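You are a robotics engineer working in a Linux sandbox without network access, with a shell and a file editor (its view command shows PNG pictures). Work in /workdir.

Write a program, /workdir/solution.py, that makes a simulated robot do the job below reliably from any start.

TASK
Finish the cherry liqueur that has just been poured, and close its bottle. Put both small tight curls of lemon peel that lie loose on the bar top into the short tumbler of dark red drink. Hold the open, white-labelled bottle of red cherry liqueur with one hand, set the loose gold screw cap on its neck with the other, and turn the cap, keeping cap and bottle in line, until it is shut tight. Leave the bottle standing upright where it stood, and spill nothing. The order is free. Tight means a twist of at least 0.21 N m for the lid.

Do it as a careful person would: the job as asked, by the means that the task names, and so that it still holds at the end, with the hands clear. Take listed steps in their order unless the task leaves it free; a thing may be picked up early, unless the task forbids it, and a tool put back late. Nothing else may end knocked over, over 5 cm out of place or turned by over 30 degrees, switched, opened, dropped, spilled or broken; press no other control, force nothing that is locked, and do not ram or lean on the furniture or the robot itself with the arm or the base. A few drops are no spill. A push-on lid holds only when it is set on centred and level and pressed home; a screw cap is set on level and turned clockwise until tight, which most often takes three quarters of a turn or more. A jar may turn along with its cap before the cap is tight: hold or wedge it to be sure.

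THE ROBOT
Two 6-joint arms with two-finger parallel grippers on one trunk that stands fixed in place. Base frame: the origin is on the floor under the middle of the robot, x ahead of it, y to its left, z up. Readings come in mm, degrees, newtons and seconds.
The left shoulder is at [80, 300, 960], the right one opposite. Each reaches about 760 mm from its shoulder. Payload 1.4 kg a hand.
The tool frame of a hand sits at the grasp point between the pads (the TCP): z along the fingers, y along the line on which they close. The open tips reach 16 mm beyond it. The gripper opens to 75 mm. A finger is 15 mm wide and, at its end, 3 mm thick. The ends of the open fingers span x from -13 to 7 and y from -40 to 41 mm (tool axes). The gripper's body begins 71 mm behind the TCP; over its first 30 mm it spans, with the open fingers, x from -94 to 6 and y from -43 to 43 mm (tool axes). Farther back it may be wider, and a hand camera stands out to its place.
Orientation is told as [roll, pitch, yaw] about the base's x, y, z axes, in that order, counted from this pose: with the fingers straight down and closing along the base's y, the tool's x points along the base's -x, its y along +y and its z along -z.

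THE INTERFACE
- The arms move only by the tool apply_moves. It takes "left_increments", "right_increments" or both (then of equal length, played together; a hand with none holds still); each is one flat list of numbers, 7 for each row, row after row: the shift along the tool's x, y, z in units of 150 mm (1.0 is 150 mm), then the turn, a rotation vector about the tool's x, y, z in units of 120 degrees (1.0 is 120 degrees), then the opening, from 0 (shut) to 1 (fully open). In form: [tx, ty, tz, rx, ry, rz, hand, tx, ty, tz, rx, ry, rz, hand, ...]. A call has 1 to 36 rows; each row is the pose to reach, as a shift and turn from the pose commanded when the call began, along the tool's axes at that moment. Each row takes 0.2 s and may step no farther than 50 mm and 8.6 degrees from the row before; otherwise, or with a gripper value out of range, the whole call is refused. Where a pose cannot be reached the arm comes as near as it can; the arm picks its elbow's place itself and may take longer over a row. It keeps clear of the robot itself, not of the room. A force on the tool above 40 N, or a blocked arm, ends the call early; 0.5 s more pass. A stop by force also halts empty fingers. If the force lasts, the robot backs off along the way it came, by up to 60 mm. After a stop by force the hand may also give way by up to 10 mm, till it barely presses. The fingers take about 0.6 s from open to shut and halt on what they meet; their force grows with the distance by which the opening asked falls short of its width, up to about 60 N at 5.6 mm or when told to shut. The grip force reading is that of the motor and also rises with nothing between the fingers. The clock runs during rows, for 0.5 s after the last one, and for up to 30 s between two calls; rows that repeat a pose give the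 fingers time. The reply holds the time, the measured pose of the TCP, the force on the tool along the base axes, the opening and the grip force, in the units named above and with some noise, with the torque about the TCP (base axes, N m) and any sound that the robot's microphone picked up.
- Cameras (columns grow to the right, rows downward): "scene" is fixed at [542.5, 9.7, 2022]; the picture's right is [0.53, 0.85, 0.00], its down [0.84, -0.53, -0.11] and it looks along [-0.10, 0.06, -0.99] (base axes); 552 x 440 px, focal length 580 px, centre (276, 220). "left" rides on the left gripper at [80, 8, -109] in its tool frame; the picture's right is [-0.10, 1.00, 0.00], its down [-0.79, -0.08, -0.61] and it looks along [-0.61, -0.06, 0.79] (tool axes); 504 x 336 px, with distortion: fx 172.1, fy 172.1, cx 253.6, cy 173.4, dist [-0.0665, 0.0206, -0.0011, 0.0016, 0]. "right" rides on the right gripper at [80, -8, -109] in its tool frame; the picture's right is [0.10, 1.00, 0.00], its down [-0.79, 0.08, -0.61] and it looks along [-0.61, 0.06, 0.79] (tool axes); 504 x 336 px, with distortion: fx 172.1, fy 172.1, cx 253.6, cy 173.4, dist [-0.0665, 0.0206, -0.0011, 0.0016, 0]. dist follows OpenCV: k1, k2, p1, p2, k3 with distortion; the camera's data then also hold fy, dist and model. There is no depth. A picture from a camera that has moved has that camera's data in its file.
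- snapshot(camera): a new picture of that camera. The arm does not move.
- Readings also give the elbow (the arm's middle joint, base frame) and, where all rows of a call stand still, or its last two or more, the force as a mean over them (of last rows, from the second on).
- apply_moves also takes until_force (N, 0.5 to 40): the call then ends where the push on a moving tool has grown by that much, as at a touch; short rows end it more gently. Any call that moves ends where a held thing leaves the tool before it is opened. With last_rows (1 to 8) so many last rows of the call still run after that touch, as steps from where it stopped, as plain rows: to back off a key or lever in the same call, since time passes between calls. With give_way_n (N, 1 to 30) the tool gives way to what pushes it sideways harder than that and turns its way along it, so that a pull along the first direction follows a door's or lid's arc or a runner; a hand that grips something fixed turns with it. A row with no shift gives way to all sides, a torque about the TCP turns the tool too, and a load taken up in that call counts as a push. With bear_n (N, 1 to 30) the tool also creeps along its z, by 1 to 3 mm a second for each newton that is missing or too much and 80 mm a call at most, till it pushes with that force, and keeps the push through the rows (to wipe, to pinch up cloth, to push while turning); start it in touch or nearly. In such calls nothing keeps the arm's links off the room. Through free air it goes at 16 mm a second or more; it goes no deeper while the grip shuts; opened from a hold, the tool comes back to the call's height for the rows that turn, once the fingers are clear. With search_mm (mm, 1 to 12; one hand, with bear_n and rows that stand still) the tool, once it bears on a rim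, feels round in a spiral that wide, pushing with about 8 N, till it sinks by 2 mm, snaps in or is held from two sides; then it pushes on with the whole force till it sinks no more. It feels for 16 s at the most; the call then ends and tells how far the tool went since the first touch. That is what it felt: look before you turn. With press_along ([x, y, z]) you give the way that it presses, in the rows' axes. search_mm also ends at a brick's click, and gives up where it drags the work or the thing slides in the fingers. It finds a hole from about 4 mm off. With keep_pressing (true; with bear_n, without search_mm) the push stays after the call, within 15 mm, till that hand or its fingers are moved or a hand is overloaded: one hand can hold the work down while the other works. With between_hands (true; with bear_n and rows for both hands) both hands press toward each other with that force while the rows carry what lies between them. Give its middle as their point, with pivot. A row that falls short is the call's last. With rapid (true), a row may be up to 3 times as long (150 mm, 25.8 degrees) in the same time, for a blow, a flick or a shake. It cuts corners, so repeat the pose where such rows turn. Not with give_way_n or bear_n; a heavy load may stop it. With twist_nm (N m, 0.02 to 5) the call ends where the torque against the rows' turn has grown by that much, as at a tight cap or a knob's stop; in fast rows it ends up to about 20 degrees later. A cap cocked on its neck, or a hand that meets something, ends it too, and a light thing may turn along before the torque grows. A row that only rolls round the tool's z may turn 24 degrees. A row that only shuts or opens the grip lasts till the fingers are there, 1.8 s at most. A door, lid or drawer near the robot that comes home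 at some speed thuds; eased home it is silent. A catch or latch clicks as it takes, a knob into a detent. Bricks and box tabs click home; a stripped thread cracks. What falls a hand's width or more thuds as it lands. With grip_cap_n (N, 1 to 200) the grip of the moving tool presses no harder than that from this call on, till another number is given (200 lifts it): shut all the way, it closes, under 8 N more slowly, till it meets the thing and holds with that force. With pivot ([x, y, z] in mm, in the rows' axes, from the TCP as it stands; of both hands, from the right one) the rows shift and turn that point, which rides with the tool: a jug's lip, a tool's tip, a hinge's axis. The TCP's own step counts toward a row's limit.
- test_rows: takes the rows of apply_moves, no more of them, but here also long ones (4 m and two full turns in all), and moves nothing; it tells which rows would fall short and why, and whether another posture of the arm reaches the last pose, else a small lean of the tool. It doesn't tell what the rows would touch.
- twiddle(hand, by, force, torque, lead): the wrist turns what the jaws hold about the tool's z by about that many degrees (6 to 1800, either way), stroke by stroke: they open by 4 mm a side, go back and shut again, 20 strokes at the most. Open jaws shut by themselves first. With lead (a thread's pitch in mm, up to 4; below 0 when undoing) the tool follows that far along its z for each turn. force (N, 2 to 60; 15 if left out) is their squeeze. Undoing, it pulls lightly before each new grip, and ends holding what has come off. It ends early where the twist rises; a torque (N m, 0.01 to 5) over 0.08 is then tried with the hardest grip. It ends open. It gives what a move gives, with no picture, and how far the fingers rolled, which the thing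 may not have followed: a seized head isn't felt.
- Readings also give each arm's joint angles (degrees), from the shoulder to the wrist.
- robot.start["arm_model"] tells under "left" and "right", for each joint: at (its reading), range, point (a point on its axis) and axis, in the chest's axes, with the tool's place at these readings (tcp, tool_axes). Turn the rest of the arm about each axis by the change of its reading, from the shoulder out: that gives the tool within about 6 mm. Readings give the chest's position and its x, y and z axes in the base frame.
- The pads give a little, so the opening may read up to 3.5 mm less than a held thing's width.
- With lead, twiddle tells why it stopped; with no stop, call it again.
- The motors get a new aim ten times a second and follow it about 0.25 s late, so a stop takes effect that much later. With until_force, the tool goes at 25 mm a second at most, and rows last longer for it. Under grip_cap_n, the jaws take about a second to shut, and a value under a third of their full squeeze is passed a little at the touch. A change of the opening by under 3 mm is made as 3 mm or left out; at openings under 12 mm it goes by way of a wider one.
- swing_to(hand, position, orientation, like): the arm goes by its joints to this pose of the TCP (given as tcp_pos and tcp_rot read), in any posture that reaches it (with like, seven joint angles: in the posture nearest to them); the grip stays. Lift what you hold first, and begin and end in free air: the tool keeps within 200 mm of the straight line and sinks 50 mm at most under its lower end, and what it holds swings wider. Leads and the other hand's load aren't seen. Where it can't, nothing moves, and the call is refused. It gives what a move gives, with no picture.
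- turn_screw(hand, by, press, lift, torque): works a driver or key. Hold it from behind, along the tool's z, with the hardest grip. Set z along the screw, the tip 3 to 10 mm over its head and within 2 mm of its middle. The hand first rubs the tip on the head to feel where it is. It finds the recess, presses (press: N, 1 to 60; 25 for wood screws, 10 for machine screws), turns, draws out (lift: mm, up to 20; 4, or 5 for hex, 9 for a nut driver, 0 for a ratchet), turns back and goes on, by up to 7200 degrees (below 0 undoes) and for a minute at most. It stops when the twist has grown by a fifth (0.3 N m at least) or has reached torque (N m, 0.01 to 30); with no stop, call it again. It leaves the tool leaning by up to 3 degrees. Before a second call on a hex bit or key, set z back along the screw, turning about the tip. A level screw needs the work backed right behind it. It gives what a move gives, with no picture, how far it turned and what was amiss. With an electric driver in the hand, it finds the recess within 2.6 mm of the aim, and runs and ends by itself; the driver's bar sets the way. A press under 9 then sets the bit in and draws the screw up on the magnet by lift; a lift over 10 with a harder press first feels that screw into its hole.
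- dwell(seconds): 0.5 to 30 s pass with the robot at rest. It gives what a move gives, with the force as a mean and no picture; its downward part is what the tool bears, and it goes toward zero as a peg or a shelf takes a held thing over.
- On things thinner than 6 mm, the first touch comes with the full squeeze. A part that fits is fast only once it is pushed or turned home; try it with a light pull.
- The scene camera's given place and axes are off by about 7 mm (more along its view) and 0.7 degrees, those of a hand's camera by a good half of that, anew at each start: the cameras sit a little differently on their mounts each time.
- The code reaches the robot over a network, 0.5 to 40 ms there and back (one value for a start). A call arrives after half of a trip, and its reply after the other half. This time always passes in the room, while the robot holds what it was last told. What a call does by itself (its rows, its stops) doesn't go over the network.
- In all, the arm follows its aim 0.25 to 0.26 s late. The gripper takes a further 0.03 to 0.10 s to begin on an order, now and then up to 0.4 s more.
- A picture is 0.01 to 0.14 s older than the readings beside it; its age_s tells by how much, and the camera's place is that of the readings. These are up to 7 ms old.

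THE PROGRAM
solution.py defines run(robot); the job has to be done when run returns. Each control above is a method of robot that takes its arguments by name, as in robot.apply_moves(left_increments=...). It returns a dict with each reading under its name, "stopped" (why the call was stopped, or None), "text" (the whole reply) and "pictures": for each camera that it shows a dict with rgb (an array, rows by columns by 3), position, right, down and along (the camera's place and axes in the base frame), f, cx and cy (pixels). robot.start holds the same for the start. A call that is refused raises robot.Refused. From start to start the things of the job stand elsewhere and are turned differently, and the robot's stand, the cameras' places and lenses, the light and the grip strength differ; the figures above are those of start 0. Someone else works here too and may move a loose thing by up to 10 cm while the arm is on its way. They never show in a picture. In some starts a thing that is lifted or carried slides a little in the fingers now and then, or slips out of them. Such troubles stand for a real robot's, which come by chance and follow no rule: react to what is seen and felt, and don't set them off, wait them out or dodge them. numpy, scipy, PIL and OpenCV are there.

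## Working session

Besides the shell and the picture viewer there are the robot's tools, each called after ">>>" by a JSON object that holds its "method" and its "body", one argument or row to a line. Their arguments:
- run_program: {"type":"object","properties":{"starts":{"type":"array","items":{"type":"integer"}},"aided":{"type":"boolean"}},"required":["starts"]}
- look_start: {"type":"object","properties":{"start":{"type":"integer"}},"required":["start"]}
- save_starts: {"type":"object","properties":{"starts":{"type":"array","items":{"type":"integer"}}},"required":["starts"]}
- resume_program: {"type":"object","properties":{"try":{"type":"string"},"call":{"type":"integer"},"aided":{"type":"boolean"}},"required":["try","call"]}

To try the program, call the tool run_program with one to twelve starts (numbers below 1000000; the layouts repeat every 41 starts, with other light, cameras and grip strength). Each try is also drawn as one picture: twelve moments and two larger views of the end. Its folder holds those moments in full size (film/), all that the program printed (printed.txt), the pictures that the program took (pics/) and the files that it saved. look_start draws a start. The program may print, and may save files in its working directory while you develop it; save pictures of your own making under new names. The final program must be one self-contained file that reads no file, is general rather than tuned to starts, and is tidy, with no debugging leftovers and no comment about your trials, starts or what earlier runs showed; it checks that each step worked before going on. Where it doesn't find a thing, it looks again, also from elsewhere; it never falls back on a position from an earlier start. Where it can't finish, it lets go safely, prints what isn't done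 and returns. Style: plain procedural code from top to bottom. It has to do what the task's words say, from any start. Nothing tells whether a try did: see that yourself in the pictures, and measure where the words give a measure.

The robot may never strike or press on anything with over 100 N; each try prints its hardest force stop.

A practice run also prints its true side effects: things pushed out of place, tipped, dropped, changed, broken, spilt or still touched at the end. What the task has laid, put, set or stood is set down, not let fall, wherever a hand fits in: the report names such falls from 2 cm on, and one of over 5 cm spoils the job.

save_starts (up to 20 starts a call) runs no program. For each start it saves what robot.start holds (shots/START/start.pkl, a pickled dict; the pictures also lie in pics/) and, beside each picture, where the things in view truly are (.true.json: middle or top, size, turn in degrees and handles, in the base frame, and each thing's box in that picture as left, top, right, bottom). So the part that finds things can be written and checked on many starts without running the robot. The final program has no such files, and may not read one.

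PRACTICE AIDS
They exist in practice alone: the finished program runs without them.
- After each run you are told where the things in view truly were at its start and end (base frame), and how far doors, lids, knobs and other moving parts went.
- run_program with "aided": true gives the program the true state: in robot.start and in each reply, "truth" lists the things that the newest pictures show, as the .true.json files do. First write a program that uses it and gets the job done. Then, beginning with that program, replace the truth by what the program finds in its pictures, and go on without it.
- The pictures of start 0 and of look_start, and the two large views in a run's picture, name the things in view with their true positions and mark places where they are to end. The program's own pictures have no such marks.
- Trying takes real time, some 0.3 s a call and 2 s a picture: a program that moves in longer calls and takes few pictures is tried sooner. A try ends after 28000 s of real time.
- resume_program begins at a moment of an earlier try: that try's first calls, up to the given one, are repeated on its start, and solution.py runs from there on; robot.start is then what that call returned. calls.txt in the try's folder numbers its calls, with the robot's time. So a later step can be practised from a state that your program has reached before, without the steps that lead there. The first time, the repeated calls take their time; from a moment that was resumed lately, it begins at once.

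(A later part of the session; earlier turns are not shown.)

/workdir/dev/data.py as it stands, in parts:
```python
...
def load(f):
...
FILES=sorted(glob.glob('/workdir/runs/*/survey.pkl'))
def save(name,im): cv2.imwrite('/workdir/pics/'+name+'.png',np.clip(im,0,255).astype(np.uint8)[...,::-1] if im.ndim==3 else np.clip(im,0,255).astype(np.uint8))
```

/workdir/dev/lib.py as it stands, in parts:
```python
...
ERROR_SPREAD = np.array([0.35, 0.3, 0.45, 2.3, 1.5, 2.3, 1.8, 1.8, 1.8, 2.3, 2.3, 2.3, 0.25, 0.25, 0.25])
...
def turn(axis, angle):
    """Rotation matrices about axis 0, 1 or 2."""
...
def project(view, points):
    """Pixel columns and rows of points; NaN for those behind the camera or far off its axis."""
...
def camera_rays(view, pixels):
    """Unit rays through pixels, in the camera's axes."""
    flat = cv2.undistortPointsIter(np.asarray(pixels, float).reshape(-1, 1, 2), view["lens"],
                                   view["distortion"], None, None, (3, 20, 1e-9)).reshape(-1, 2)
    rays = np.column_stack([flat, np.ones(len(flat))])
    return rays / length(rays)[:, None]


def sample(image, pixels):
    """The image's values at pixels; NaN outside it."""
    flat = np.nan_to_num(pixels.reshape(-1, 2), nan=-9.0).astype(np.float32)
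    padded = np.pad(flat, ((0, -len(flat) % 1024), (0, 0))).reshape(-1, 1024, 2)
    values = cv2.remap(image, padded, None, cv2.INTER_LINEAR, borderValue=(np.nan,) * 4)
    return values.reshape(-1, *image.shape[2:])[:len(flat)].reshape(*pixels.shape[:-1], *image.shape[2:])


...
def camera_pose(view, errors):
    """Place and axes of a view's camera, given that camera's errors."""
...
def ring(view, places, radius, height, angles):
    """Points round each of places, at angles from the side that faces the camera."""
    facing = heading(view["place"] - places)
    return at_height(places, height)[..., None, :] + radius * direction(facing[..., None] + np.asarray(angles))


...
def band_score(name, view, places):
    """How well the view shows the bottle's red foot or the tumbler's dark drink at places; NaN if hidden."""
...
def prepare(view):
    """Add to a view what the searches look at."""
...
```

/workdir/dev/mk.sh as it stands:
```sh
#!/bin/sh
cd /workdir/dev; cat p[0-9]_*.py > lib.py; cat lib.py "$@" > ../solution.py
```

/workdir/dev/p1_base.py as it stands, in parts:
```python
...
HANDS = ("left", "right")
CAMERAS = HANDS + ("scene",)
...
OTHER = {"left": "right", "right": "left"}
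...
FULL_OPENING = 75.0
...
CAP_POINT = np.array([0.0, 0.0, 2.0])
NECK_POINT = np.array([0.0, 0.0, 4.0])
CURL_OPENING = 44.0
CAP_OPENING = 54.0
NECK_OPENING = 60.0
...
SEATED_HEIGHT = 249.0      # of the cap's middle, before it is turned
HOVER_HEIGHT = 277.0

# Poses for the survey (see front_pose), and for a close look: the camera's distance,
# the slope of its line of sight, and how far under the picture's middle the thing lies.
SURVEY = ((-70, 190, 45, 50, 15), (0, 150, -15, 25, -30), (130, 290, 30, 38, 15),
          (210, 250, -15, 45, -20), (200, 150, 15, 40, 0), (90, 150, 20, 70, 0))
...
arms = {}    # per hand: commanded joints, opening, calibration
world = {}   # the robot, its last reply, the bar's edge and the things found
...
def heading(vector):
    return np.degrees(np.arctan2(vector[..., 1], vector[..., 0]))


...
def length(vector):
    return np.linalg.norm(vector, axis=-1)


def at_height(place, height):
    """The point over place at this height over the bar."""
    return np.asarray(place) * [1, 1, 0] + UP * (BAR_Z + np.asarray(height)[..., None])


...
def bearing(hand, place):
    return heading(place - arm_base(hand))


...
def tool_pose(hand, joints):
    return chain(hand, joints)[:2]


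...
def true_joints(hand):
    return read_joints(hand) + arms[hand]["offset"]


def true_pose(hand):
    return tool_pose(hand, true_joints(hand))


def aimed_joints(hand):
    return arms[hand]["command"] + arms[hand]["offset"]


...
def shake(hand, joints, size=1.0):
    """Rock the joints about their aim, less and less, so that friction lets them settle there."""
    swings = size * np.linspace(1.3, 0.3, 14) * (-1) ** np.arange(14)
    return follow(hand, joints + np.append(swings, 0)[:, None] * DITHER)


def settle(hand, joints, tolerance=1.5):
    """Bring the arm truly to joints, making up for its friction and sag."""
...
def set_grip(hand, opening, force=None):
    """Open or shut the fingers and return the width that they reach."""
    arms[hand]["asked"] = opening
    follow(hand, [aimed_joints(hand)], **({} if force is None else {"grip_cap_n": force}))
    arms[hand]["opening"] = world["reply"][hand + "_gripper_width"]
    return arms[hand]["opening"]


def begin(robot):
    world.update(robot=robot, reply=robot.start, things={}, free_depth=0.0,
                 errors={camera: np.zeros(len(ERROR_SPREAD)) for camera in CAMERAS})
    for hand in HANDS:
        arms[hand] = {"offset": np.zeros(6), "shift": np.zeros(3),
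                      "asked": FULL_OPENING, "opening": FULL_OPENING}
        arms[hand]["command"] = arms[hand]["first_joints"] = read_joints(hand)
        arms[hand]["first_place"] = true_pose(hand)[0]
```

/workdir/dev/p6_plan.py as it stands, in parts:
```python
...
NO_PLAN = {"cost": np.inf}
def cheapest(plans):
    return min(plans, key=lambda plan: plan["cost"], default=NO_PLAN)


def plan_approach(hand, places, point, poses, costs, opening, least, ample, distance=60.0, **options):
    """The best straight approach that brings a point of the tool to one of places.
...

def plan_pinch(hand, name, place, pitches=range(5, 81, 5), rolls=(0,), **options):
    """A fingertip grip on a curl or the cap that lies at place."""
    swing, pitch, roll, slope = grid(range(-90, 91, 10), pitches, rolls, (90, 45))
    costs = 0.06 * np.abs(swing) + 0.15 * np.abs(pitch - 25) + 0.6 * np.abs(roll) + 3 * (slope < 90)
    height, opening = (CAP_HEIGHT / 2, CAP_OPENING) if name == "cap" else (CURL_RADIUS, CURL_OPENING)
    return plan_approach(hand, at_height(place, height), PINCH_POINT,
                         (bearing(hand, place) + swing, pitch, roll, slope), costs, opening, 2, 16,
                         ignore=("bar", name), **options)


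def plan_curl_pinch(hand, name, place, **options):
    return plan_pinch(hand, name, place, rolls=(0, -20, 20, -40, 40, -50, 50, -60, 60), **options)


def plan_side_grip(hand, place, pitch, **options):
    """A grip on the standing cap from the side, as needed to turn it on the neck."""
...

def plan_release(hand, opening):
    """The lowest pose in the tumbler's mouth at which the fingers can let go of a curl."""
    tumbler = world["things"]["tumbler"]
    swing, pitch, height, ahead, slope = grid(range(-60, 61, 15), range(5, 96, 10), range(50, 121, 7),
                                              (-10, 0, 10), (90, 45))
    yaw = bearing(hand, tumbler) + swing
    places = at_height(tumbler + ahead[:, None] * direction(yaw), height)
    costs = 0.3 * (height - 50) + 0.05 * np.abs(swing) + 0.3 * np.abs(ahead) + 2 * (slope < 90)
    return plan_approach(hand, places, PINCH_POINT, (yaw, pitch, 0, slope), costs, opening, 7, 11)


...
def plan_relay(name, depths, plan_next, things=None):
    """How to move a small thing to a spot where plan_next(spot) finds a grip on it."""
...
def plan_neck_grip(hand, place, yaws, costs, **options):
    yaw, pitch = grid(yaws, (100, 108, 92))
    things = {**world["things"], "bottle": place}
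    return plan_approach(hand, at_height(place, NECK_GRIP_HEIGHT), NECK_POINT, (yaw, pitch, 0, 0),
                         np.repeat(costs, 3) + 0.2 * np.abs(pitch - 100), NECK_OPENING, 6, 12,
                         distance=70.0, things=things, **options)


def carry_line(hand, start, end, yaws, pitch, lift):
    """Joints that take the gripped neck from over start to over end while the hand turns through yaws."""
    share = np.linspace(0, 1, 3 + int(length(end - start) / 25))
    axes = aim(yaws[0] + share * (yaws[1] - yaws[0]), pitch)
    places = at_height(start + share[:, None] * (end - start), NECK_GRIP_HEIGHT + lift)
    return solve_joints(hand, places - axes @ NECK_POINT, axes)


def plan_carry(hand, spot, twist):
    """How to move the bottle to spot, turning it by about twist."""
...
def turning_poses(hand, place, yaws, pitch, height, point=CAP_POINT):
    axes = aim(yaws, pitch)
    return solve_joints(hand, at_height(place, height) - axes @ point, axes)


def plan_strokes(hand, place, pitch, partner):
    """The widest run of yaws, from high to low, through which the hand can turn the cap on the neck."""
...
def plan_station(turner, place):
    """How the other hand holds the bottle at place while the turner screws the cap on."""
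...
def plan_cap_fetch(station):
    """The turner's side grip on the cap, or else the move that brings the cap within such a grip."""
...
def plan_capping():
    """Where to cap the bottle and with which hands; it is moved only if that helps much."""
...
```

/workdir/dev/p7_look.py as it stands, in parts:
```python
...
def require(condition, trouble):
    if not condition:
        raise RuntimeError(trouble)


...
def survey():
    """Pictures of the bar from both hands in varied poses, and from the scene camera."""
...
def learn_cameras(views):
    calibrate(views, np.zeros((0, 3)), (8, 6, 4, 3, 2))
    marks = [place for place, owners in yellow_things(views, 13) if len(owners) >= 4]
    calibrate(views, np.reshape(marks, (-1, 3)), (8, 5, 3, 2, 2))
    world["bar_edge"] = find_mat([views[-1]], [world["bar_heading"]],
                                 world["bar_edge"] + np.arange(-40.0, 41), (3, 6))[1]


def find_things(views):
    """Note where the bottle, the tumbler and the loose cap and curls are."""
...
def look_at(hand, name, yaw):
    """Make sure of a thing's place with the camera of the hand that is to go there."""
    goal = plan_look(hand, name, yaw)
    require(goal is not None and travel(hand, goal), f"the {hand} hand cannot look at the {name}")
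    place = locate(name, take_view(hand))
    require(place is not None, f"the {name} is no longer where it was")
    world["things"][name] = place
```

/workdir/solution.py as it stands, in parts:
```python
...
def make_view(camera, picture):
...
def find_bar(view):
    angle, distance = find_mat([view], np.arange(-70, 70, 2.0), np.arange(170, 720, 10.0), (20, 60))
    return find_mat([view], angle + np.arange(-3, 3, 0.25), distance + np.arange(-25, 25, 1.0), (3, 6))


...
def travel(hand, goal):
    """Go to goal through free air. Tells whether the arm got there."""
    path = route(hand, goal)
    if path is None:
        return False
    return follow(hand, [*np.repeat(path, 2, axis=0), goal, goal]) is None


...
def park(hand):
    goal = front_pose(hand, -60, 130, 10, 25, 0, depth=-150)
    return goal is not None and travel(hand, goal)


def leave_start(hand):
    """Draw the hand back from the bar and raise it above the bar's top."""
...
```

```bash
cd /workdir/dev; sed -i 's/find_mat(\[views\[-1\]\], /find_mat(views, /' p7_look.py
cat > p8_act.py <<'E'


# ------------------------------------------------------------ picking, placing

def reach(plan):
    """Follow a planned approach and settle at its end."""
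    require(plan is not NO_PLAN, "no way was found for the hand")
    hand = plan["hand"]
    if not arms[hand]["load"]:
        set_grip(hand, plan["opening"])
    require(travel(hand, plan["path"][0]), f"the {hand} hand did not get through")
    arms[hand]["way_out"] = plan["path"][::-1]
    stopped = follow(hand, plan["path"], step=12) or settle(hand, plan["path"][-1])
    require(not stopped, f"the {hand} hand was stopped: {stopped}")


def withdraw(hand):
    path, arms[hand]["way_out"] = arms[hand]["way_out"], None
    if path is not None:
        follow(hand, path, step=15)


def width(hand):
    return world["reply"][hand + "_gripper_width"]


def grasp(hand, name):
    force, least, most = GRIPS.get(name, GRIPS["curl"])
    require(least < set_grip(hand, 0, force) < most, f"the fingers missed the {name}")
    arms[hand]["load"] = name


def release(hand, opening):
    set_grip(hand, opening)
    arms[hand]["load"] = None


def pick(plan, name):
    reach(plan)
    grasp(plan["hand"], name)
    del world["things"][name]
    withdraw(plan["hand"])
    require(width(plan["hand"]) > 4, f"the {name} slipped out of the fingers")


def put(plan, name, spot):
    reach(plan)
    release(plan["hand"], plan["opening"])
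    world["things"][name] = spot
    withdraw(plan["hand"])


def relay(plan, name):
    """Move a small thing to the planned spot, where it is easier to take."""
    hand = plan["hand"]
    park(OTHER[hand])
    look_at(hand, name, plan["yaw"])
    place = world["things"][name]
    if name == "cap":
        grip = plan_pinch(hand, name, place, [plan["pitch"]])
    else:
        grip = plan_curl_pinch(hand, name, place)
    pick(grip, name)
    put(plan_pinch(hand, name, plan["spot"], [plan["pitch"]] if name == "cap" else range(5, 81, 5)), name, plan["spot"])


# ------------------------------------------------------------------ the curls

def loose_curls():
    return [name for name in world["things"] if name.startswith("curl")]


def plan_curl(name):
    """The pinch on a curl by a hand that also reaches the tumbler, or else a move to a better spot."""
    releases = {hand: plan_release(hand, 34, ignore=(OTHER[hand],))["cost"] for hand in HANDS}

    def best_pinch(place):
        pinches = [plan_curl_pinch(hand, name, place, ignore=(OTHER[hand],)) for hand in HANDS if releases[hand] < np.inf]
        return cheapest([{**pinch, "cost": pinch["cost"] + releases[pinch["hand"]]}
                         for pinch in pinches if pinch is not NO_PLAN])

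    direct = best_pinch(world["things"][name])
    return direct if direct is not NO_PLAN else plan_relay(name, (60, 110), best_pinch)


def add_curl():
    plan = cheapest([{**plan_curl(name), "name": name} for name in loose_curls()])
    require(plan["cost"] < np.inf, "a curl is out of reach")
    hand, name = plan["hand"], plan["name"]
    if "spot" in plan:
        return relay(plan, name)
    park(OTHER[hand])
    set_grip(hand, CURL_OPENING)
    look_at(hand, name, plan["yaw"])
    pick(plan_curl_pinch(hand, name, world["things"][name]), name)
    look_at(hand, "tumbler", bearing(hand, world["things"]["tumbler"]))
    opening = width(hand) + 10
    reach(plan_release(hand, opening))
    require(width(hand) > 4, "the curl slipped out of the fingers")
    release(hand, opening)
    shake(hand, aimed_joints(hand))
    withdraw(hand)


# ----------------------------------------------------------------- the bottle

def bear(hand, goal, rounds):
    """Bring a laden arm to goal, pulling harder as long as it falls short."""
    for _ in range(rounds):
        stopped = shake(hand, goal + arms[hand]["pull"])
        require(not stopped, f"the {hand} hand was stopped: {stopped}")
        arms[hand]["pull"] = arms[hand]["pull"] + np.clip(goal - true_joints(hand), -4, 4)
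        if length(true_pose(hand)[0] - tool_pose(hand, goal)[0]) < 3:
            break


def carry_bottle(spot, twist):
    """Stand the bottle on spot, turned by about twist. Returns how far it was turned."""
    plan = cheapest([plan_carry(hand, spot, twist) for hand in HANDS])
    require(plan is not NO_PLAN, "the bottle cannot be moved")
    hand = plan["hand"]
    park(OTHER[hand])
    look_at(hand, "bottle", plan["yaw"])
    plan = plan_carry(hand, spot, twist)
    reach(plan)
    grasp(hand, "bottle")
    start, yaws = world["things"]["bottle"], (plan["yaw"], plan["end_yaw"])
    line = carry_line(hand, start, spot, yaws, plan["pitch"], CARRY_LIFT)
    arms[hand]["pull"] = np.zeros(6)
    bear(hand, line[0], 6)
    for goal in line[1:]:
        require(not follow(hand, [goal + arms[hand]["pull"]], step=10), "the bottle was stopped on its way")
        arms[hand]["pull"] += 0.5 * (goal - true_joints(hand))
    bear(hand, line[-1], 3)
    put_plan = plan_neck_grip(hand, spot, [yaws[1]], [0])
    world["things"]["bottle"] = spot
    follow(hand, put_plan["path"][-1] + np.linspace(1, 0, 12)[:, None] * arms[hand]["pull"], step=4)
    settle(hand, put_plan["path"][-1])
    release(hand, NECK_OPENING)
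    arms[hand]["way_out"] = put_plan["path"][::-1]
    withdraw(hand)
    return yaws[1] - yaws[0]
E
python3 - <<'E'
s=open('/workdir/dev/p1_base.py').read()
s=s.replace('''"asked": FULL_OPENING, "opening": FULL_OPENING}''','''"asked": FULL_OPENING, "opening": FULL_OPENING, "load": None, "way_out": None}''')
s=s.replace('''HOVER_HEIGHT = 277.0
''','''HOVER_HEIGHT = 277.0
CARRY_LIFT = 14.0
# For each thing the squeeze in N, and the least and greatest width of a good grip.
GRIPS = {"curl": (10, 6, 36), "cap": (20, 26, 35), "bottle": (50, 18, 30)}
''')
open('/workdir/dev/p1_base.py','w').write(s)
s=open('/workdir/dev/p6_plan.py').read()
s=s.replace('''def plan_pinch(hand, name, place, pitches=range(5, 81, 5), rolls=(0,), **options):''','''def plan_pinch(hand, name, place, pitches=range(5, 81, 5), rolls=(0,), ignore=(), **options):''')
s=s.replace('''                         ignore=("bar", name), **options)''','''                         ignore=("bar", name, *ignore), **options)''')
s=s.replace('def plan_release(hand, opening):','def plan_release(hand, opening, **options):').replace("costs, opening, 7, 11)","costs, opening, 7, 11, **options)")
open('/workdir/dev/p6_plan.py','w').write(s)
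E
cat > dbg.py <<'E'


# ======== DEBUG
import pickle, time
np.set_printoptions(suppress=True, precision=1, linewidth=220)
NAMES = {'liqueur bottle': 'bottle', 'tumbler': 'tumbler', 'lid': 'cap', 'lemon twist': 'curl'}
LOG = []
def truth_now(camera='scene'):
    r = world['robot'].snapshot(camera=camera); T = {}
    for x in r.get('truth', []):
        if x['name'] in NAMES: T.setdefault(NAMES[x['name']], []).append(np.array(x['centre'] + [x['yaw'], x['tilt']]))
    return T
def keep(view, **k):
    v = {a: b for a, b in view.items() if a in ('camera', 'lens', 'distortion', 'place', 'axes', 'arms', 'openings', 'mount')}
    v['rgb'] = view['rgb'].astype(np.uint8)
    v['state'] = pickle.loads(pickle.dumps((arms, {a: b for a, b in world.items() if a not in ('robot', 'reply')})))
    v.update(k); LOG.append(v); pickle.dump(LOG, open('log.pkl', 'wb'))
def tv(camera, tag):
    robot = world['robot']; got = {}
    class R:
        def snapshot(s, camera): got['r'] = robot.snapshot(camera=camera); return got['r']
    world['robot'] = R(); v = plain_view(camera); world['robot'] = robot
    T = {}
    for x in got['r'].get('truth', []):
        if x['name'] in NAMES: T.setdefault(NAMES[x['name']], []).append(np.array(x['centre'] + [x['yaw'], x['tilt']]))
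    v['truth'] = T; keep(v, tag=tag, truth=T); return v
plain_view = take_view
def take_view(camera): return tv(camera, world.get('tag', ''))
plain_locate = locate
def locate(name, view, *a):
    old = world['things'][name]; p = plain_locate(name, view, *a); T = view['truth'].get(name.split()[0], [])
    LOG[-1]['tag'] = 'look ' + name
    if T and p is not None:
        t = min(T, key=lambda t: length((t[:3] - p)[:2])); print('  locate', name, view['camera'], 'err', (p - t[:3])[:2], 'old', (old - t[:3])[:2])
    else: print('  locate', name, p, T)
    return p
plain_grasp = grasp
def grasp(hand, name):
    try: plain_grasp(hand, name)
    finally: print('  grasp', name, hand, 'w', width(hand), 'tcp', true_pose(hand)[0], 't', world['reply']['clock'])
plain_follow = follow
def follow(hand, path, step=40.0, **options):
    r = plain_follow(hand, path, step, **options)
    if r: print('  STOP', hand, r, world['reply']['text'][-200:] if 'reach' in r else '')
    return r
def start_up(robot):
    begin(robot)
    world['bar_heading'], world['bar_edge'] = find_bar(make_view('scene', robot.start['pictures']['scene']))
    for hand in HANDS: leave_start(hand); park(hand)
    world['tag'] = 'survey'; views = survey(); world['tag'] = ''
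    learn_cameras(views); find_things(views)
E
cat > e10.py <<'E'
def run(robot):
    start_up(robot)
    for k in range(4):
        if loose_curls(): add_curl()
    print(truth_now())
    for h in HANDS: park(h)
    st = plan_capping(); print(st['turner'], st['pitch'], st['place'], world['things'])
    if 'hand' in st['carry']:
        carry_bottle(st['place'], 0); print(truth_now()['bottle'])
    f = plan_cap_fetch(st)
    if 'spot' in f: relay(f, 'cap'); print(truth_now()['cap'], f['spot'])
    turner = st['turner']; holder = OTHER[turner]
    park(turner)
    look_at(holder, 'bottle', st['hold']['yaw'])
    st = plan_station(turner, world['things']['bottle'])
    reach(st['hold']); grasp(holder, 'bottle')
    f = plan_cap_fetch(st); set_grip(turner, CAP_OPENING)
    look_at(turner, 'cap', f['yaw'])
    pick(plan_side_grip(turner, world['things']['cap'], st['pitch']), 'cap')
    p, R = true_pose(holder); neck = p + R @ NECK_POINT
    yaws = plan_strokes(turner, neck, st['pitch'], None); print(yaws[[0, -1]])
    reach(plan_approach(turner, at_height(neck, HOVER_HEIGHT), CAP_POINT, (yaws[-1], st['pitch'], 0, np.array([60., 30, 10])), np.arange(3.), 32, 5, 12, 50))
    for yaw in (yaws[-1], yaws[0]):
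        path = turning_poses(turner, neck, np.linspace(heading(true_pose(turner)[1][:, 2]), yaw, 8), st['pitch'], HOVER_HEIGHT)
        follow(turner, path, 15); settle(turner, path[-1])
        T = tv(turner, 'hover')['truth']; T = {**T, **tv(holder, 'hover')['truth']}
        p, R = true_pose(turner); print('hover', yaw, 'cap', T['cap'][0], 'bottle', T['bottle'][0], 'neck est', neck, 'cap in hand', (T['cap'][0][:3] - p) @ R)
    path = turning_poses(turner, neck, np.full(10, yaw), st['pitch'], np.linspace(HOVER_HEIGHT, SEATED_HEIGHT - 4, 10))
    follow(turner, path, 5); shake(turner, path[-1])
    T = tv(turner, 'down')['truth']; print('down', true_pose(turner)[0], T['cap'], T.get('bottle'))
E
sh mk.sh dbg.py e10.py; python3 -c "import ast;ast.parse(open('../solution.py').read())"
```

```text
(no output)
```

>>> {"method": "run_program", "body": {
  "starts": [0,1],
  "aided": true
}}

```text
start 0: the program crashed; ended at 121 s after 68 calls; force stops 0; side effects: twist is still touched; picture: runs/017_start0/film.png
truly, at the start (base frame, mm): lemon twist middle [514.0, -29.0, 928.0], turned -52.0 degrees; tumbler middle [639.0, -68.0, 966.0], turned 12.0 degrees; lemon twist middle [450.0, 137.0, 928.0], turned -115.0 degrees; liqueur bottle middle [554.0, 59.0, 1046.0], turned 72.0 degrees; lid middle [500.0, 250.0, 931.0], turned 90.0 degrees; middle bar drawer middle [553.0, -200.0, 771.0], slid to 0.0 (shut 0.0, open 320.0); left bar drawer middle [553.0, 490.0, 771.0], slid to 0.0 (shut 0.0, open 320.0); lemon juice bottle middle [720.0, -406.0, 1014.0], turned 100.0 degrees
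truly, at the end (base frame, mm): lemon twist middle [653.0, -66.0, 940.0], turned -51.0 degrees; tumbler middle [639.0, -68.0, 966.0], turned 12.0 degrees; lemon twist middle [602.0, -74.0, 1068.0], turned -161.0 degrees; liqueur bottle middle [554.0, 59.0, 1046.0], turned 72.0 degrees; gin bottle middle [780.0, -245.0, 1072.0], turned 60.0 degrees; gin bottle cap middle [780.0, -245.0, 1218.0], turned 60.0 degrees; lid middle [500.0, 250.0, 931.0], turned 90.0 degrees; honey syrup bottle middle [752.0, -342.0, 1014.0], turned 77.0 degrees; lemon juice bottle stopper middle [721.0, -370.0, 1029.0], turned to -157.3 degrees (shut 0.0, open 180.0); middle bar drawer middle [553.0, -200.0, 771.0], slid to 0.0 (shut 0.0, open 320.0); cocktail glass middle [944.0, -94.0, 979.0], turned 90.0 degrees; lemon juice bottle middle [720.0, -406.0, 1014.0], turned 100.0 degrees; lemon middle [888.0, 145.0, 951.0]; lemon middle [865.0, 194.0, 953.0]; lemon dish middle [880.0, 170.0, 939.0], turned 90.0 degrees; coupe glass middle [1015.0, 5.0, 979.0], turned 90.0 degrees
truly, parts that move: middle bar drawer slides from 0 (shut) to 320 (open) mm: 0 at the start, 0 to 0 on the way, 0 at the end; left bar drawer slides from 0 (shut) to 320 (open) mm: 0 at the start, 0 to 0 on the way, 0 at the end; lemon juice bottle stopper turns from 0 (shut) to 180 (open) degrees: -157.3 at the start, -157.3 to -157.3 on the way, -157.3 at the end; lemon juice bottle lever turns from 0 (shut) to 135 (open) degrees: 24.3 at the start, 24.3 to 24.3 on the way, 24.3 at the end; lemon juice bottle bail turns from 0 (shut) to 170 (open) degrees: 168.1 at the start, 168.1 to 168.1 on the way, 168.1 at the end; honey syrup bottle stopper turns from 0 (shut) to 180 (open) degrees: -63.8 at the start,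 -63.8 to -63.8 on the way, -63.8 at the end; honey syrup bottle lever turns from 0 (shut) to 135 (open) degrees: 25 at the start, 25 to 25 on the way, 25 at the end; honey syrup bottle bail turns from 0 (shut) to 170 (open) degrees: 160.2 at the start, 160.2 to 160.2 on the way, 160.2 at the end
  locate curl 2 right err [ 5.9 -0.1] old [ 6.9 -0.1]
  grasp curl 2 right w 22.1 tcp [516.  -29.5 937.7] t 69.1
  locate tumbler right err [21.8  2.5] old [10.3 -3. ]
  locate curl 1 right err [7.2 3.5] old [5.9 0. ]
  grasp curl 1 right w 14.6 tcp [454.1 138.7 939.4] t 116.0
  locate tumbler None [array([639., -68., 966.,  12.,   0.])]
Traceback (most recent call last):
  File "solution.py", line 1262, in run
    if loose_curls(): add_curl()
                      ~~~~~~~~^^
  File "solution.py", line 1161, in add_curl
    look_at(hand, "tumbler", bearing(hand, world["things"]["tumbler"]))
    ~~~~~~~^^^^^^^^^^^^^^^^^^^^^^^^^^^^^^^^^^^^^^^^^^^^^^^^^^^^^^^^^^^^
  File "solution.py", line 1064, in look_at
    require(place is not None, f"the {name} is no longer where it was")
    ~~~~~~~^^^^^^^^^^^^^^^^^^^^^^^^^^^^^^^^^^^^^^^^^^^^^^^^^^^^^^^^^^^^
  File "solution.py", line 969, in require
    raise RuntimeError(trouble)
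RuntimeError: the tumbler is no longer where it was

start 1: the program crashed; ended at 63 s after 45 calls; force stops 0; side effects: twist is still touched; picture: runs/017_start1/film.png
truly, at the start (base frame, mm): lemon twist middle [571.0, -168.0, 928.0], turned -95.0 degrees; tumbler middle [740.0, -7.0, 966.0], turned 16.0 degrees; lemon twist middle [542.0, -75.0, 928.0], turned -40.0 degrees; liqueur bottle middle [668.0, 123.0, 1046.0], turned -35.0 degrees; lid middle [600.0, 300.0, 931.0], turned 90.0 degrees; middle bar drawer middle [653.0, -150.0, 771.0], slid to 0.0 (shut 0.0, open 320.0); left bar drawer middle [653.0, 540.0, 771.0], slid to 0.0 (shut 0.0, open 320.0); lemon juice bottle middle [820.0, -356.0, 1014.0], turned 100.0 degrees; lemon juice bottle stopper middle [821.0, -320.0, 1029.0], turned to -157.3 degrees (shut 0.0, open 180.0)
truly, at the end (base frame, mm): lemon twist middle [671.0, -27.0, 1057.0], turned -81.0 degrees; tumbler middle [740.0, -7.0, 966.0], turned 16.0 degrees; lemon twist middle [542.0, -75.0, 928.0], turned -40.0 degrees; liqueur bottle middle [668.0, 123.0, 1046.0], turned -35.0 degrees; gin bottle middle [880.0, -195.0, 1072.0], turned 60.0 degrees; lid middle [600.0, 300.0, 931.0], turned 90.0 degrees; middle bar drawer middle [653.0, -150.0, 771.0], slid to 0.0 (shut 0.0, open 320.0); gin bottle cap middle [880.0, -195.0, 1218.0], turned 60.0 degrees; honey syrup bottle middle [852.0, -292.0, 1014.0], turned 77.0 degrees; lemon juice bottle stopper middle [821.0, -320.0, 1029.0], turned to -157.3 degrees (shut 0.0, open 180.0); honey syrup bottle lever middle [859.0, -303.0, 1072.0], turned to 25.0 degrees (shut 0.0, open 135.0); lemon juice bottle bail middle [821.0, -333.0, 1047.0], turned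 to 168.1 degrees (shut 0.0, open 170.0); honey syrup bottle bail middle [866.0, -313.0, 1050.0], turned to 160.2 degrees (shut 0.0, open 170.0); lemon juice bottle lever middle [821.0, -342.0, 1072.0], turned to 24.3 degrees (shut 0.0, open 135.0); honey syrup bottle stopper middle [873.0, -325.0, 1034.0], turned to -63.8 degrees (shut 0.0, open 180.0); lemon juice bottle middle [820.0, -356.0, 1014.0], turned 100.0 degrees
truly, parts that move: middle bar drawer slides from 0 (shut) to 320 (open) mm: 0 at the start, 0 to 0 on the way, 0 at the end; left bar drawer slides from 0 (shut) to 320 (open) mm: 0 at the start, 0 to 0 on the way, 0 at the end; lemon juice bottle stopper turns from 0 (shut) to 180 (open) degrees: -157.3 at the start, -157.3 to -157.3 on the way, -157.3 at the end; lemon juice bottle bail turns from 0 (shut) to 170 (open) degrees: 168.1 at the start, 168.1 to 168.1 on the way, 168.1 at the end; lemon juice bottle lever turns from 0 (shut) to 135 (open) degrees: 24.3 at the start, 24.3 to 24.3 on the way, 24.3 at the end; honey syrup bottle lever turns from 0 (shut) to 135 (open) degrees: 25 at the start, 25 to 25 on the way, 25 at the end; honey syrup bottle bail turns from 0 (shut) to 170 (open) degrees: 160.2 at the start, 160.2 to 160.2 on the way, 160.2 at the end; honey syrup bottle stopper turns from 0 (shut) to 180 (open) degrees: -63.8 at the start, -63.8 to -63.8 on the way, -63.8 at the end
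  locate curl 1 right err [1.6 1.1] old [-0.4 -0.9]
  grasp curl 1 right w 32.5 tcp [ 568.3 -167.6  937.2] t 58.7
  locate tumbler None [array([740.,  -7., 966.,  16.,   0.])]
Traceback (most recent call last):
  File "solution.py", line 1262, in run
    if loose_curls(): add_curl()
                      ~~~~~~~~^^
  File "solution.py", line 1161, in add_curl
    look_at(hand, "tumbler", bearing(hand, world["things"]["tumbler"]))
    ~~~~~~~^^^^^^^^^^^^^^^^^^^^^^^^^^^^^^^^^^^^^^^^^^^^^^^^^^^^^^^^^^^^
  File "solution.py", line 1064, in look_at
    require(place is not None, f"the {name} is no longer where it was")
    ~~~~~~~^^^^^^^^^^^^^^^^^^^^^^^^^^^^^^^^^^^^^^^^^^^^^^^^^^^^^^^^^^^^
  File "solution.py", line 969, in require
    raise RuntimeError(trouble)
RuntimeError: the tumbler is no longer where it was
```

```bash
cd /workdir/dev; cat > logs.py <<'E'
from lib import *
import lib,pickle,glob,sys
np.set_printoptions(suppress=True,precision=1,linewidth=220)
def log(run): return pickle.load(open(glob.glob(f'/workdir/runs/{run}/log.pkl')[0],'rb'))
def restore(v):
    a,w=pickle.loads(pickle.dumps(v['state']));arms.clear();arms.update(a);world.clear();world.update(w)
    v=dict(v);v['rgb']=v['rgb'].astype(np.float32);v['shade']=np.log(v['rgb'].mean(-1)+12);prepare(v);return v
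def draw(v,sc=1.5,marks=True,gain=1.0):
    im=cv2.resize(np.clip(v['rgb']*gain,0,255).astype(np.uint8),None,fx=sc,fy=sc,interpolation=cv2.INTER_CUBIC)
    def pts(P,c):
        for p in project(v,P).reshape(-1,2):
            if np.isfinite(p).all(): cv2.circle(im,tuple(((p+.5)*sc-.5).round().astype(int).tolist()),0,c,-1)
    if marks:
      for n,L in v['truth'].items():
        for t in L:
            if n=='tumbler':
                for r,h in ((34,0),(39,92),(32,22)): pts(ring(v,t[:3],r,h,np.arange(0,360,10)),(0,255,0))
            if n=='bottle':
                for r,h in ((36,0),(12.5,253),(12.5,190)): pts(ring(v,t[:3],r,h,np.arange(0,360,15)),(0,255,0))
    if v['camera']!='scene': im=im[::-1,::-1].copy()
    cv2.putText(im,v['tag']+' '+v['camera'],(4,14),0,0.5,(0,255,0),1);return im
def sheet(name,ims,cols):
    H=max(i.shape[0] for i in ims);W=max(i.shape[1] for i in ims)
    ims=[cv2.copyMakeBorder(i,0,H-i.shape[0],0,W-i.shape[1],0) for i in ims]
    while len(ims)%cols: ims.append(ims[0]*0)
    cv2.imwrite('/workdir/pics/'+name+'.png',np.vstack([np.hstack(ims[i:i+cols]) for i in range(0,len(ims),cols)])[...,::-1])
E
python3 - <<'E'
from logs import *
V=[v for r in ('017_start0','017_start1') for v in log(r) if v['tag'].startswith('look')]
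sheet('a',[draw(v,1.3) for v in V],2)
E
```

```text
(no output)
```

View /workdir/pics/a.png

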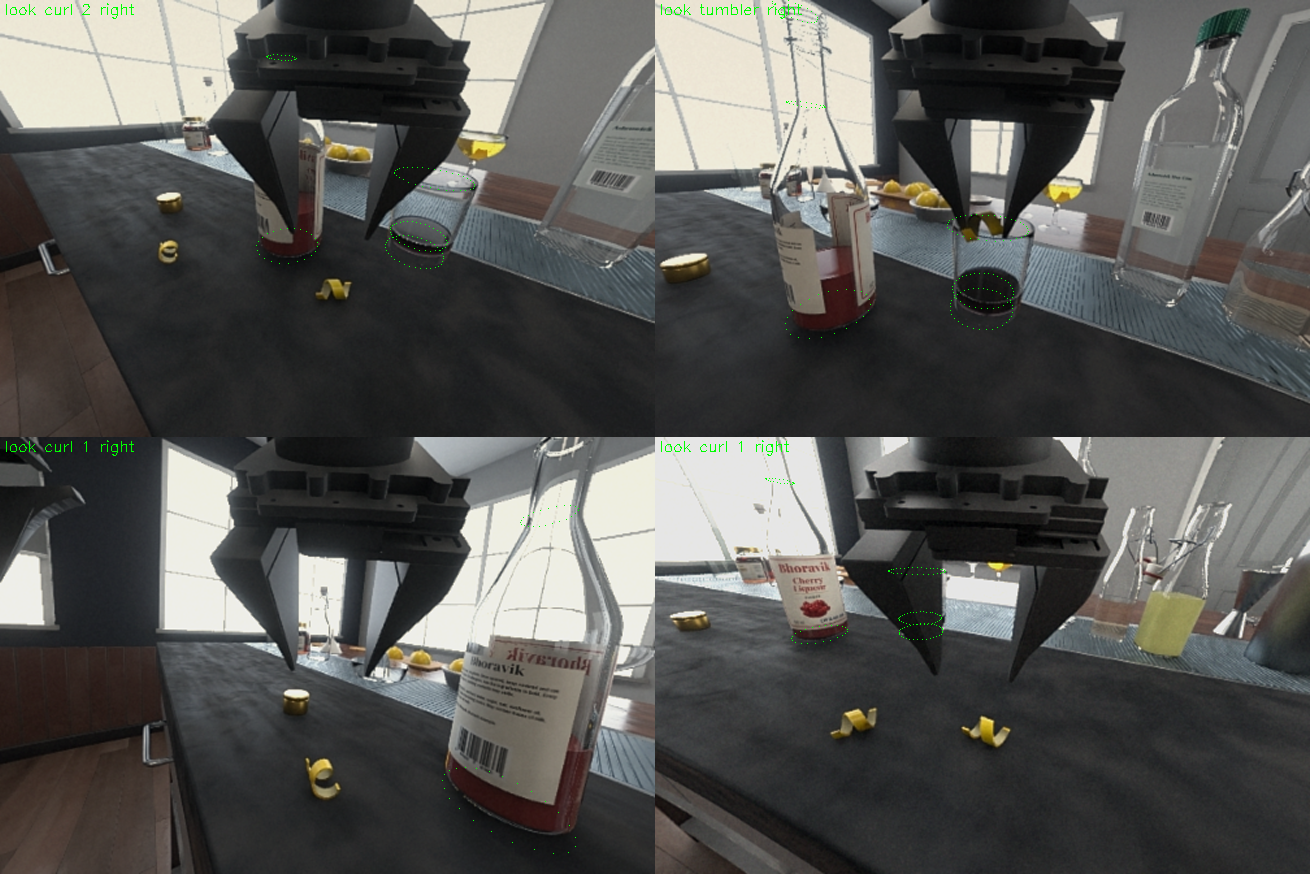

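```bash
cd /workdir/dev; cat >> logs.py <<'E'
def crop(v,centre,half,sc=5,gain=1.6,marks=True):
    im=draw(v,sc,marks,gain);p=(project(v,centre)+.5)*sc
    if v['camera']!='scene': p=np.array(im.shape[1::-1])-p
    half=np.array(half)*sc
    return cv2.getRectSubPix(im,tuple((2*half).astype(int).tolist()),tuple(p.tolist()))
E
sed -i 's/cv2.circle(im,tuple(((p+.5)\*sc-.5).round().astype(int).tolist()),0,c,-1)/cv2.circle(im,tuple(((p+.5)*sc-.5).round().astype(int).tolist()),int(sc>2),c,-1)/' logs.py
python3 - <<'E'
from logs import *
A=log('017_start0');B=log('017_start1')
V=[A[14],A[-1],B[-1]]
ims=[crop(v,v['truth']['tumbler'][0][:3],(45,55),5) for v in V]
ims+=[crop(v,v['truth']['bottle'][0][:3]-[0,0,100],(45,55),5) for v in (A[14],A[15],B[-1])]
sheet('a',ims,3)
for v in V:
    v=restore(v);t=v['truth']['tumbler'][0][:3];print(v['place'],world['things']['tumbler']-t,band_score('tumbler',v,t[None]),world['errors']['right'])
E
```

```text
[ 447.3 -147.5 1078.9] [ 10.3  -3.  -46. ] [-0.4] [-0.5  0.1  0.1 -0.5 -0.8  1.4  0.   1.  -0.   1.4 -0.7  2.7  0.7  0.2  0.2]
[ 485.3 -131.5 1066.1] [ 21.8   2.5 -46. ] [nan] [-0.5  0.1  0.1 -0.5 -0.8  1.4  0.   1.  -0.   1.4 -0.7  2.7  0.7  0.2  0.2]
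[ 553.5  -89.5 1032.7] [  6.9  -2.7 -46. ] [nan] [-0.1 -0.  -0.1 -0.5  1.2 -2.7  1.1 -0.2  0.6 -1.2  0.7  3.5  0.8  0.2  0.2]
```

View /workdir/pics/a.png

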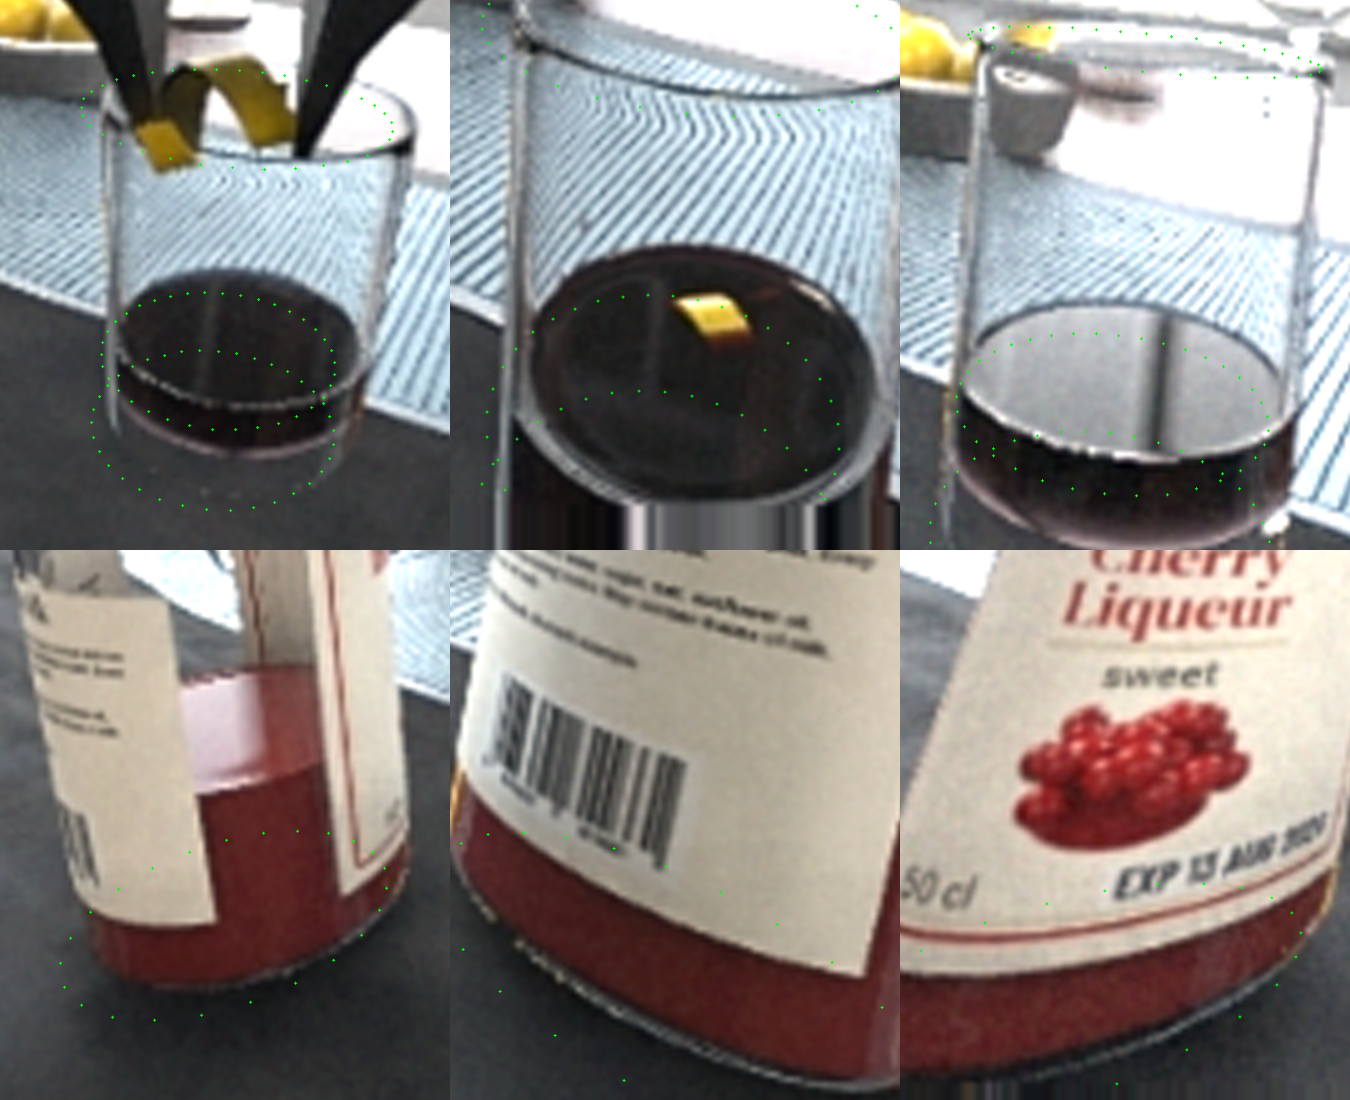

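```bash
cd /workdir/dev; cat > t21.py <<'E'
from data import *
np.set_printoptions(precision=2)
E=[];D=[]
for f in FILES:
    s,V,T=load(f)
    learn_cameras(V)
    E.append([world['errors'][c] for c in CAMERAS])
    for v in V:
        for k in ('tones','darkness','redness','shade'): v.pop(k)
    D.append((s,[{k:v[k] for k in v if k not in('rgb','seen','yellow')} for v in V],T,pickle.loads(pickle.dumps(arms)),dict(world['errors']),world['bar_heading']))
print(np.mean(E,0));print(np.std(E,0))
pickle.dump(D,open('cal.pkl','wb'))
E
python3 t21.py; cat ../start0/pics/000_right.json; python3 - <<'E'
import pickle
for s in (0,1,2,3,41):
    p=pickle.load(open(f'/workdir/shots/{s}/start.pkl','rb'))['pictures']
    print({c:{k:v for k,v in p[c].items() if k in('f','fy','cx','cy','dist')} for c in ('left','right','scene')})
E
```

```text
[[-0.07  0.08  0.07 -0.88  0.03  0.44 -0.45 -0.18 -0.8  -0.52 -0.53 -0.73  0.35 -0.05 -0.04]
 [-0.27  0.12  0.11  0.53 -0.58 -0.39  0.39  0.37 -0.33  0.03  0.18  0.82  0.37  0.07  0.06]
 [ 0.    0.    0.    0.    0.    0.    0.    0.    0.    0.07 -0.    0.17  0.14 -0.12  0.07]]
[[0.28 0.12 0.16 2.12 1.84 2.29 0.58 0.45 0.96 0.94 1.45 2.26 0.31 0.16 0.12]
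 [0.2  0.12 0.12 1.89 1.04 2.23 0.49 0.53 0.96 0.86 1.32 1.94 0.26 0.11 0.08]
 [0.   0.   0.   0.   0.   0.   0.   0.   0.   2.15 2.37 0.79 0.29 0.35 0.29]]
{"position": [225.1, -309.1, 993.2], "right": [-0.0972, 0.9953, 0.0048], "down": [0.7871, 0.0738, 0.6124], "along": [0.6092, 0.0634, -0.7905], "f": 172.1, "cx": 253.6, "cy": 173.4, "fy": 172.1, "dist": [-0.0665, 0.0206, -0.0011, 0.0016, 0], "model": "radial", "age_s": 0.047}{'left': {'f': 172.1, 'cx': 253.6, 'cy': 173.4, 'fy': 172.1, 'dist': array([-0.0665,  0.0206, -0.0011,  0.0016,  0.    ])}, 'right': {'f': 172.1, 'cx': 253.6, 'cy': 173.4, 'fy': 172.1, 'dist': array([-0.0665,  0.0206, -0.0011,  0.0016,  0.    ])}, 'scene': {'f': 580.0, 'cx': 276.0, 'cy': 220.0}}
{'left': {'f': 172.1, 'cx': 253.6, 'cy': 173.4, 'fy': 172.1, 'dist': array([-0.0665,  0.0206, -0.0011,  0.0016,  0.    ])}, 'right': {'f': 172.1, 'cx': 253.6, 'cy': 173.4, 'fy': 172.1, 'dist': array([-0.0665,  0.0206, -0.0011,  0.0016,  0.    ])}, 'scene': {'f': 604.4, 'cx': 276.0, 'cy': 220.0}}
{'left': {'f': 172.1, 'cx': 253.6, 'cy': 173.4, 'fy': 172.1, 'dist': array([-0.0665,  0.0206, -0.0011,  0.0016,  0.    ])}, 'right': {'f': 172.1, 'cx': 253.6, 'cy': 173.4, 'fy': 172.1, 'dist': array([-0.0665,  0.0206, -0.0011,  0.0016,  0.    ])}, 'scene': {'f': 581.2, 'cx': 276.0, 'cy': 220.0}}
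{'left': {'f': 172.1, 'cx': 253.6, 'cy': 173.4, 'fy': 172.1, 'dist': array([-0.0665,  0.0206, -0.0011,  0.0016,  0.    ])}, 'right': {'f': 172.1, 'cx': 253.6, 'cy': 173.4, 'fy': 172.1, 'dist': array([-0.0665,  0.0206, -0.0011,  0.0016,  0.    ])}, 'scene': {'f': 604.4, 'cx': 276.0, 'cy': 220.0}}
{'left': {'f': 172.1, 'cx': 253.6, 'cy': 173.4, 'fy': 172.1, 'dist': array([-0.0665,  0.0206, -0.0011,  0.0016,  0.    ])}, 'right': {'f': 172.1, 'cx': 253.6, 'cy': 173.4, 'fy': 172.1, 'dist': array([-0.0665,  0.0206, -0.0011,  0.0016,  0.    ])}, 'scene': {'f': 604.4, 'cx': 276.0, 'cy': 220.0}}
```

```bash
cd /workdir/dev; cat > t22.py <<'E'
from lib import *
import pickle,sys
np.set_printoptions(suppress=True,precision=2,linewidth=220)
D=pickle.load(open('cal.pkl','rb'))
GN=['dcx','dcy','f%','k1*100','markh','q4 sin','q4 cos','q3 sin','q2 sin','q5','rx','camz','camy']
def misfit(v,x,g,marks,head,pair=None):
    h=v['camera'];q=v['arms'][h].copy();q0=arms[h]['first_joints']
    def flex(q):
        p=np.radians(q[1]+q[2]+q[3]);return np.array([0,g[8]*np.sin(np.radians(q[1])),g[7]*np.sin(np.radians(q[1]+q[2])),g[5]*np.sin(p)+g[6]*(np.cos(p)+1),g[9]*np.cos(np.radians(q[4]))*np.cos(p),0])
    x=x.copy();x[12]+=g[10];x[11]+=g[11];x[10]+=g[12]
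    place,axes=camera_pose({**v,'arms':{h:q+flex(q)}},x)
    L=v['lens'].copy();L[0,2]+=g[0];L[1,2]+=g[1];L[0,0]*=1+g[2]/100;L[1,1]*=1+g[2]/100;d=v['distortion'].copy();d[0]+=g[3]/100
    w={**v,'lens':L,'distortion':d,'place':place,'axes':axes}
    ends,sizes=v['ends']
    n=np.cross(camera_rays(w,ends[:,0]),camera_rays(w,ends[:,1]));n/=length(n)[:,None]
    sl=np.degrees(n@axes@turn(2,head))
    P=marks+[0,0,g[4]];mi=project(w,P)[:,None]-v['blobs'][:,:2]
    if pair is None:
        near=length(mi)*length(P-place)[:,None]/172<18
        pair=np.abs(sl).argmin(1),near&(near.sum(1,keepdims=True)==1)
    sl=sl[np.arange(len(sl)),pair[0]]/np.hypot(.4,16/sizes)
    return np.concatenate([sl,mi[pair[1]].ravel()]),pair
import data,os
if not os.path.exists('ends.pkl'):
    EN={}
    for f in data.FILES:
        s,V,T=data.load(f)
        for i,v in enumerate(V):
            grey = (255 * (v["rgb"].mean(-1) / 255) ** 0.7).astype(np.uint8)
            ends = cv2.createLineSegmentDetector(cv2.LSD_REFINE_STD).detect(grey)[0].reshape(-1,2,2);sizes=length(ends[:,0]-ends[:,1])
            keep=(sizes>14)&(sample(v["seen"].astype(np.float32), ends.mean(1)) > 0.9);EN[s,i]=ends[keep],sizes[keep]
    pickle.dump(EN,open('ends.pkl','wb'))
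EN=pickle.load(open('ends.pkl','rb'))
def fit(free):
    G=len(free);g=np.zeros(len(GN));X={(d[0],h):d[4][h].copy() for d in D for h in HANDS}
    for it in range(4):
        S=np.eye(G)*1e-3;b=np.zeros(G);back={};cost=0;mk=[]
        for s,V,T,A,E,hd in D:
            arms.update(A);marks=np.array(T['cap']+T['curl'])[:,:3];head=45. if s==25 else 0.
            for h in HANDS:
                x=X[s,h];N=np.diag(np.r_[ERROR_SPREAD**-2,np.zeros(G)]);p=np.r_[-x/ERROR_SPREAD**2,np.zeros(G)];cost+=((x/ERROR_SPREAD)**2).sum()
                for i,v in enumerate(V):
                    if v['camera']!=h: continue
                    v['ends']=EN[s,i];r,pair=misfit(v,x,g,marks,head);mk+=list(r[len(pair[0]):].reshape(-1,2))
                    J=[(misfit(v,x+e,g,marks,head,pair)[0]-r)/.01 for e in .01*np.eye(15)]+[(misfit(v,x,g+.01*np.eye(len(GN))[k],marks,head,pair)[0]-r)/.01 for k in free]
                    J=np.nan_to_num(J);W=J/(1+(r/2)**2)**2;N+=W@J.T;p-=W@r;cost+=(r**2/(1+(r/2)**2)).sum()
                Ai=np.linalg.inv(N[:15,:15]);S+=N[15:,15:]-N[15:,:15]@Ai@N[:15,15:];b+=p[15:]-N[15:,:15]@Ai@p[:15];back[s,h]=Ai,p[:15],N[:15,15:]
        dg=np.linalg.solve(S,b);g[free]+=dg
        for k,(Ai,p,B) in back.items(): X[k]=X[k]+Ai@(p-B@dg)
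    sd=np.sqrt(np.diag(np.linalg.inv(S)))
    print('cost %.0f'%cost,'marks med',np.median(np.abs(mk),0),' '.join('%s=%.2f±%.2f'%(GN[k],g[k],e) for k,e in zip(free,sd)));print('  mean',np.mean(list(X.values()),0));print('  std ',np.std(list(X.values()),0),flush=True)
for a in sys.argv[1:]: fit([int(k) for k in a.split(',')])
E
(python3 t22.py 4 0,1,4 > o1.txt &  python3 t22.py 0,1,2,3,4,5,6,7,8,9,10,11,12 > o2.txt; wait); cat o1.txt o2.txt
```

```text
cost 32603 marks med [0.6 0.4] markh=1.74±0.50
  mean [-0.2  0.1 -0.1  0.  -0.3  0.  -0.8  0.1  0.  -0.   0.2 -0.4  0.4  0.   0. ]
  std  [0.4 0.1 0.2 2.1 1.5 2.3 0.9 0.9 1.  1.5 1.6 2.5 0.3 0.2 0.1]
cost 32600 marks med [0.6 0.4] dcx=-0.04±0.08 dcy=-0.10±0.06 markh=1.81±0.50
  mean [-0.2  0.1 -0.1  0.  -0.3  0.  -0.8  0.1  0.  -0.   0.2 -0.4  0.3  0.   0. ]
  std  [0.4 0.1 0.2 2.1 1.5 2.3 0.9 0.9 1.  1.5 1.6 2.5 0.3 0.2 0.1]
cost 32407 marks med [0.5 0.4] dcx=0.04±0.08 dcy=0.05±0.06 f%=-0.11±0.05 k1*100=-0.01±0.02 markh=-0.68±0.88 q4 sin=1.25±0.19 q4 cos=-0.59±0.23 q3 sin=0.61±0.09 q2 sin=0.19±0.08 q5=-0.29±0.04 rx=0.62±0.05 camz=2.95±0.66 camy=-0.14±0.88
  mean [-0.2  0.  -0.1 -0.8 -0.2  0.  -0.3  0.   0.  -0.1 -0.   0.   0.   0.   0. ]
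  std  [0.4 0.1 0.2 2.1 1.5 2.3 0.9 0.9 1.1 1.4 1.7 2.6 0.3 0.1 0.1]
```

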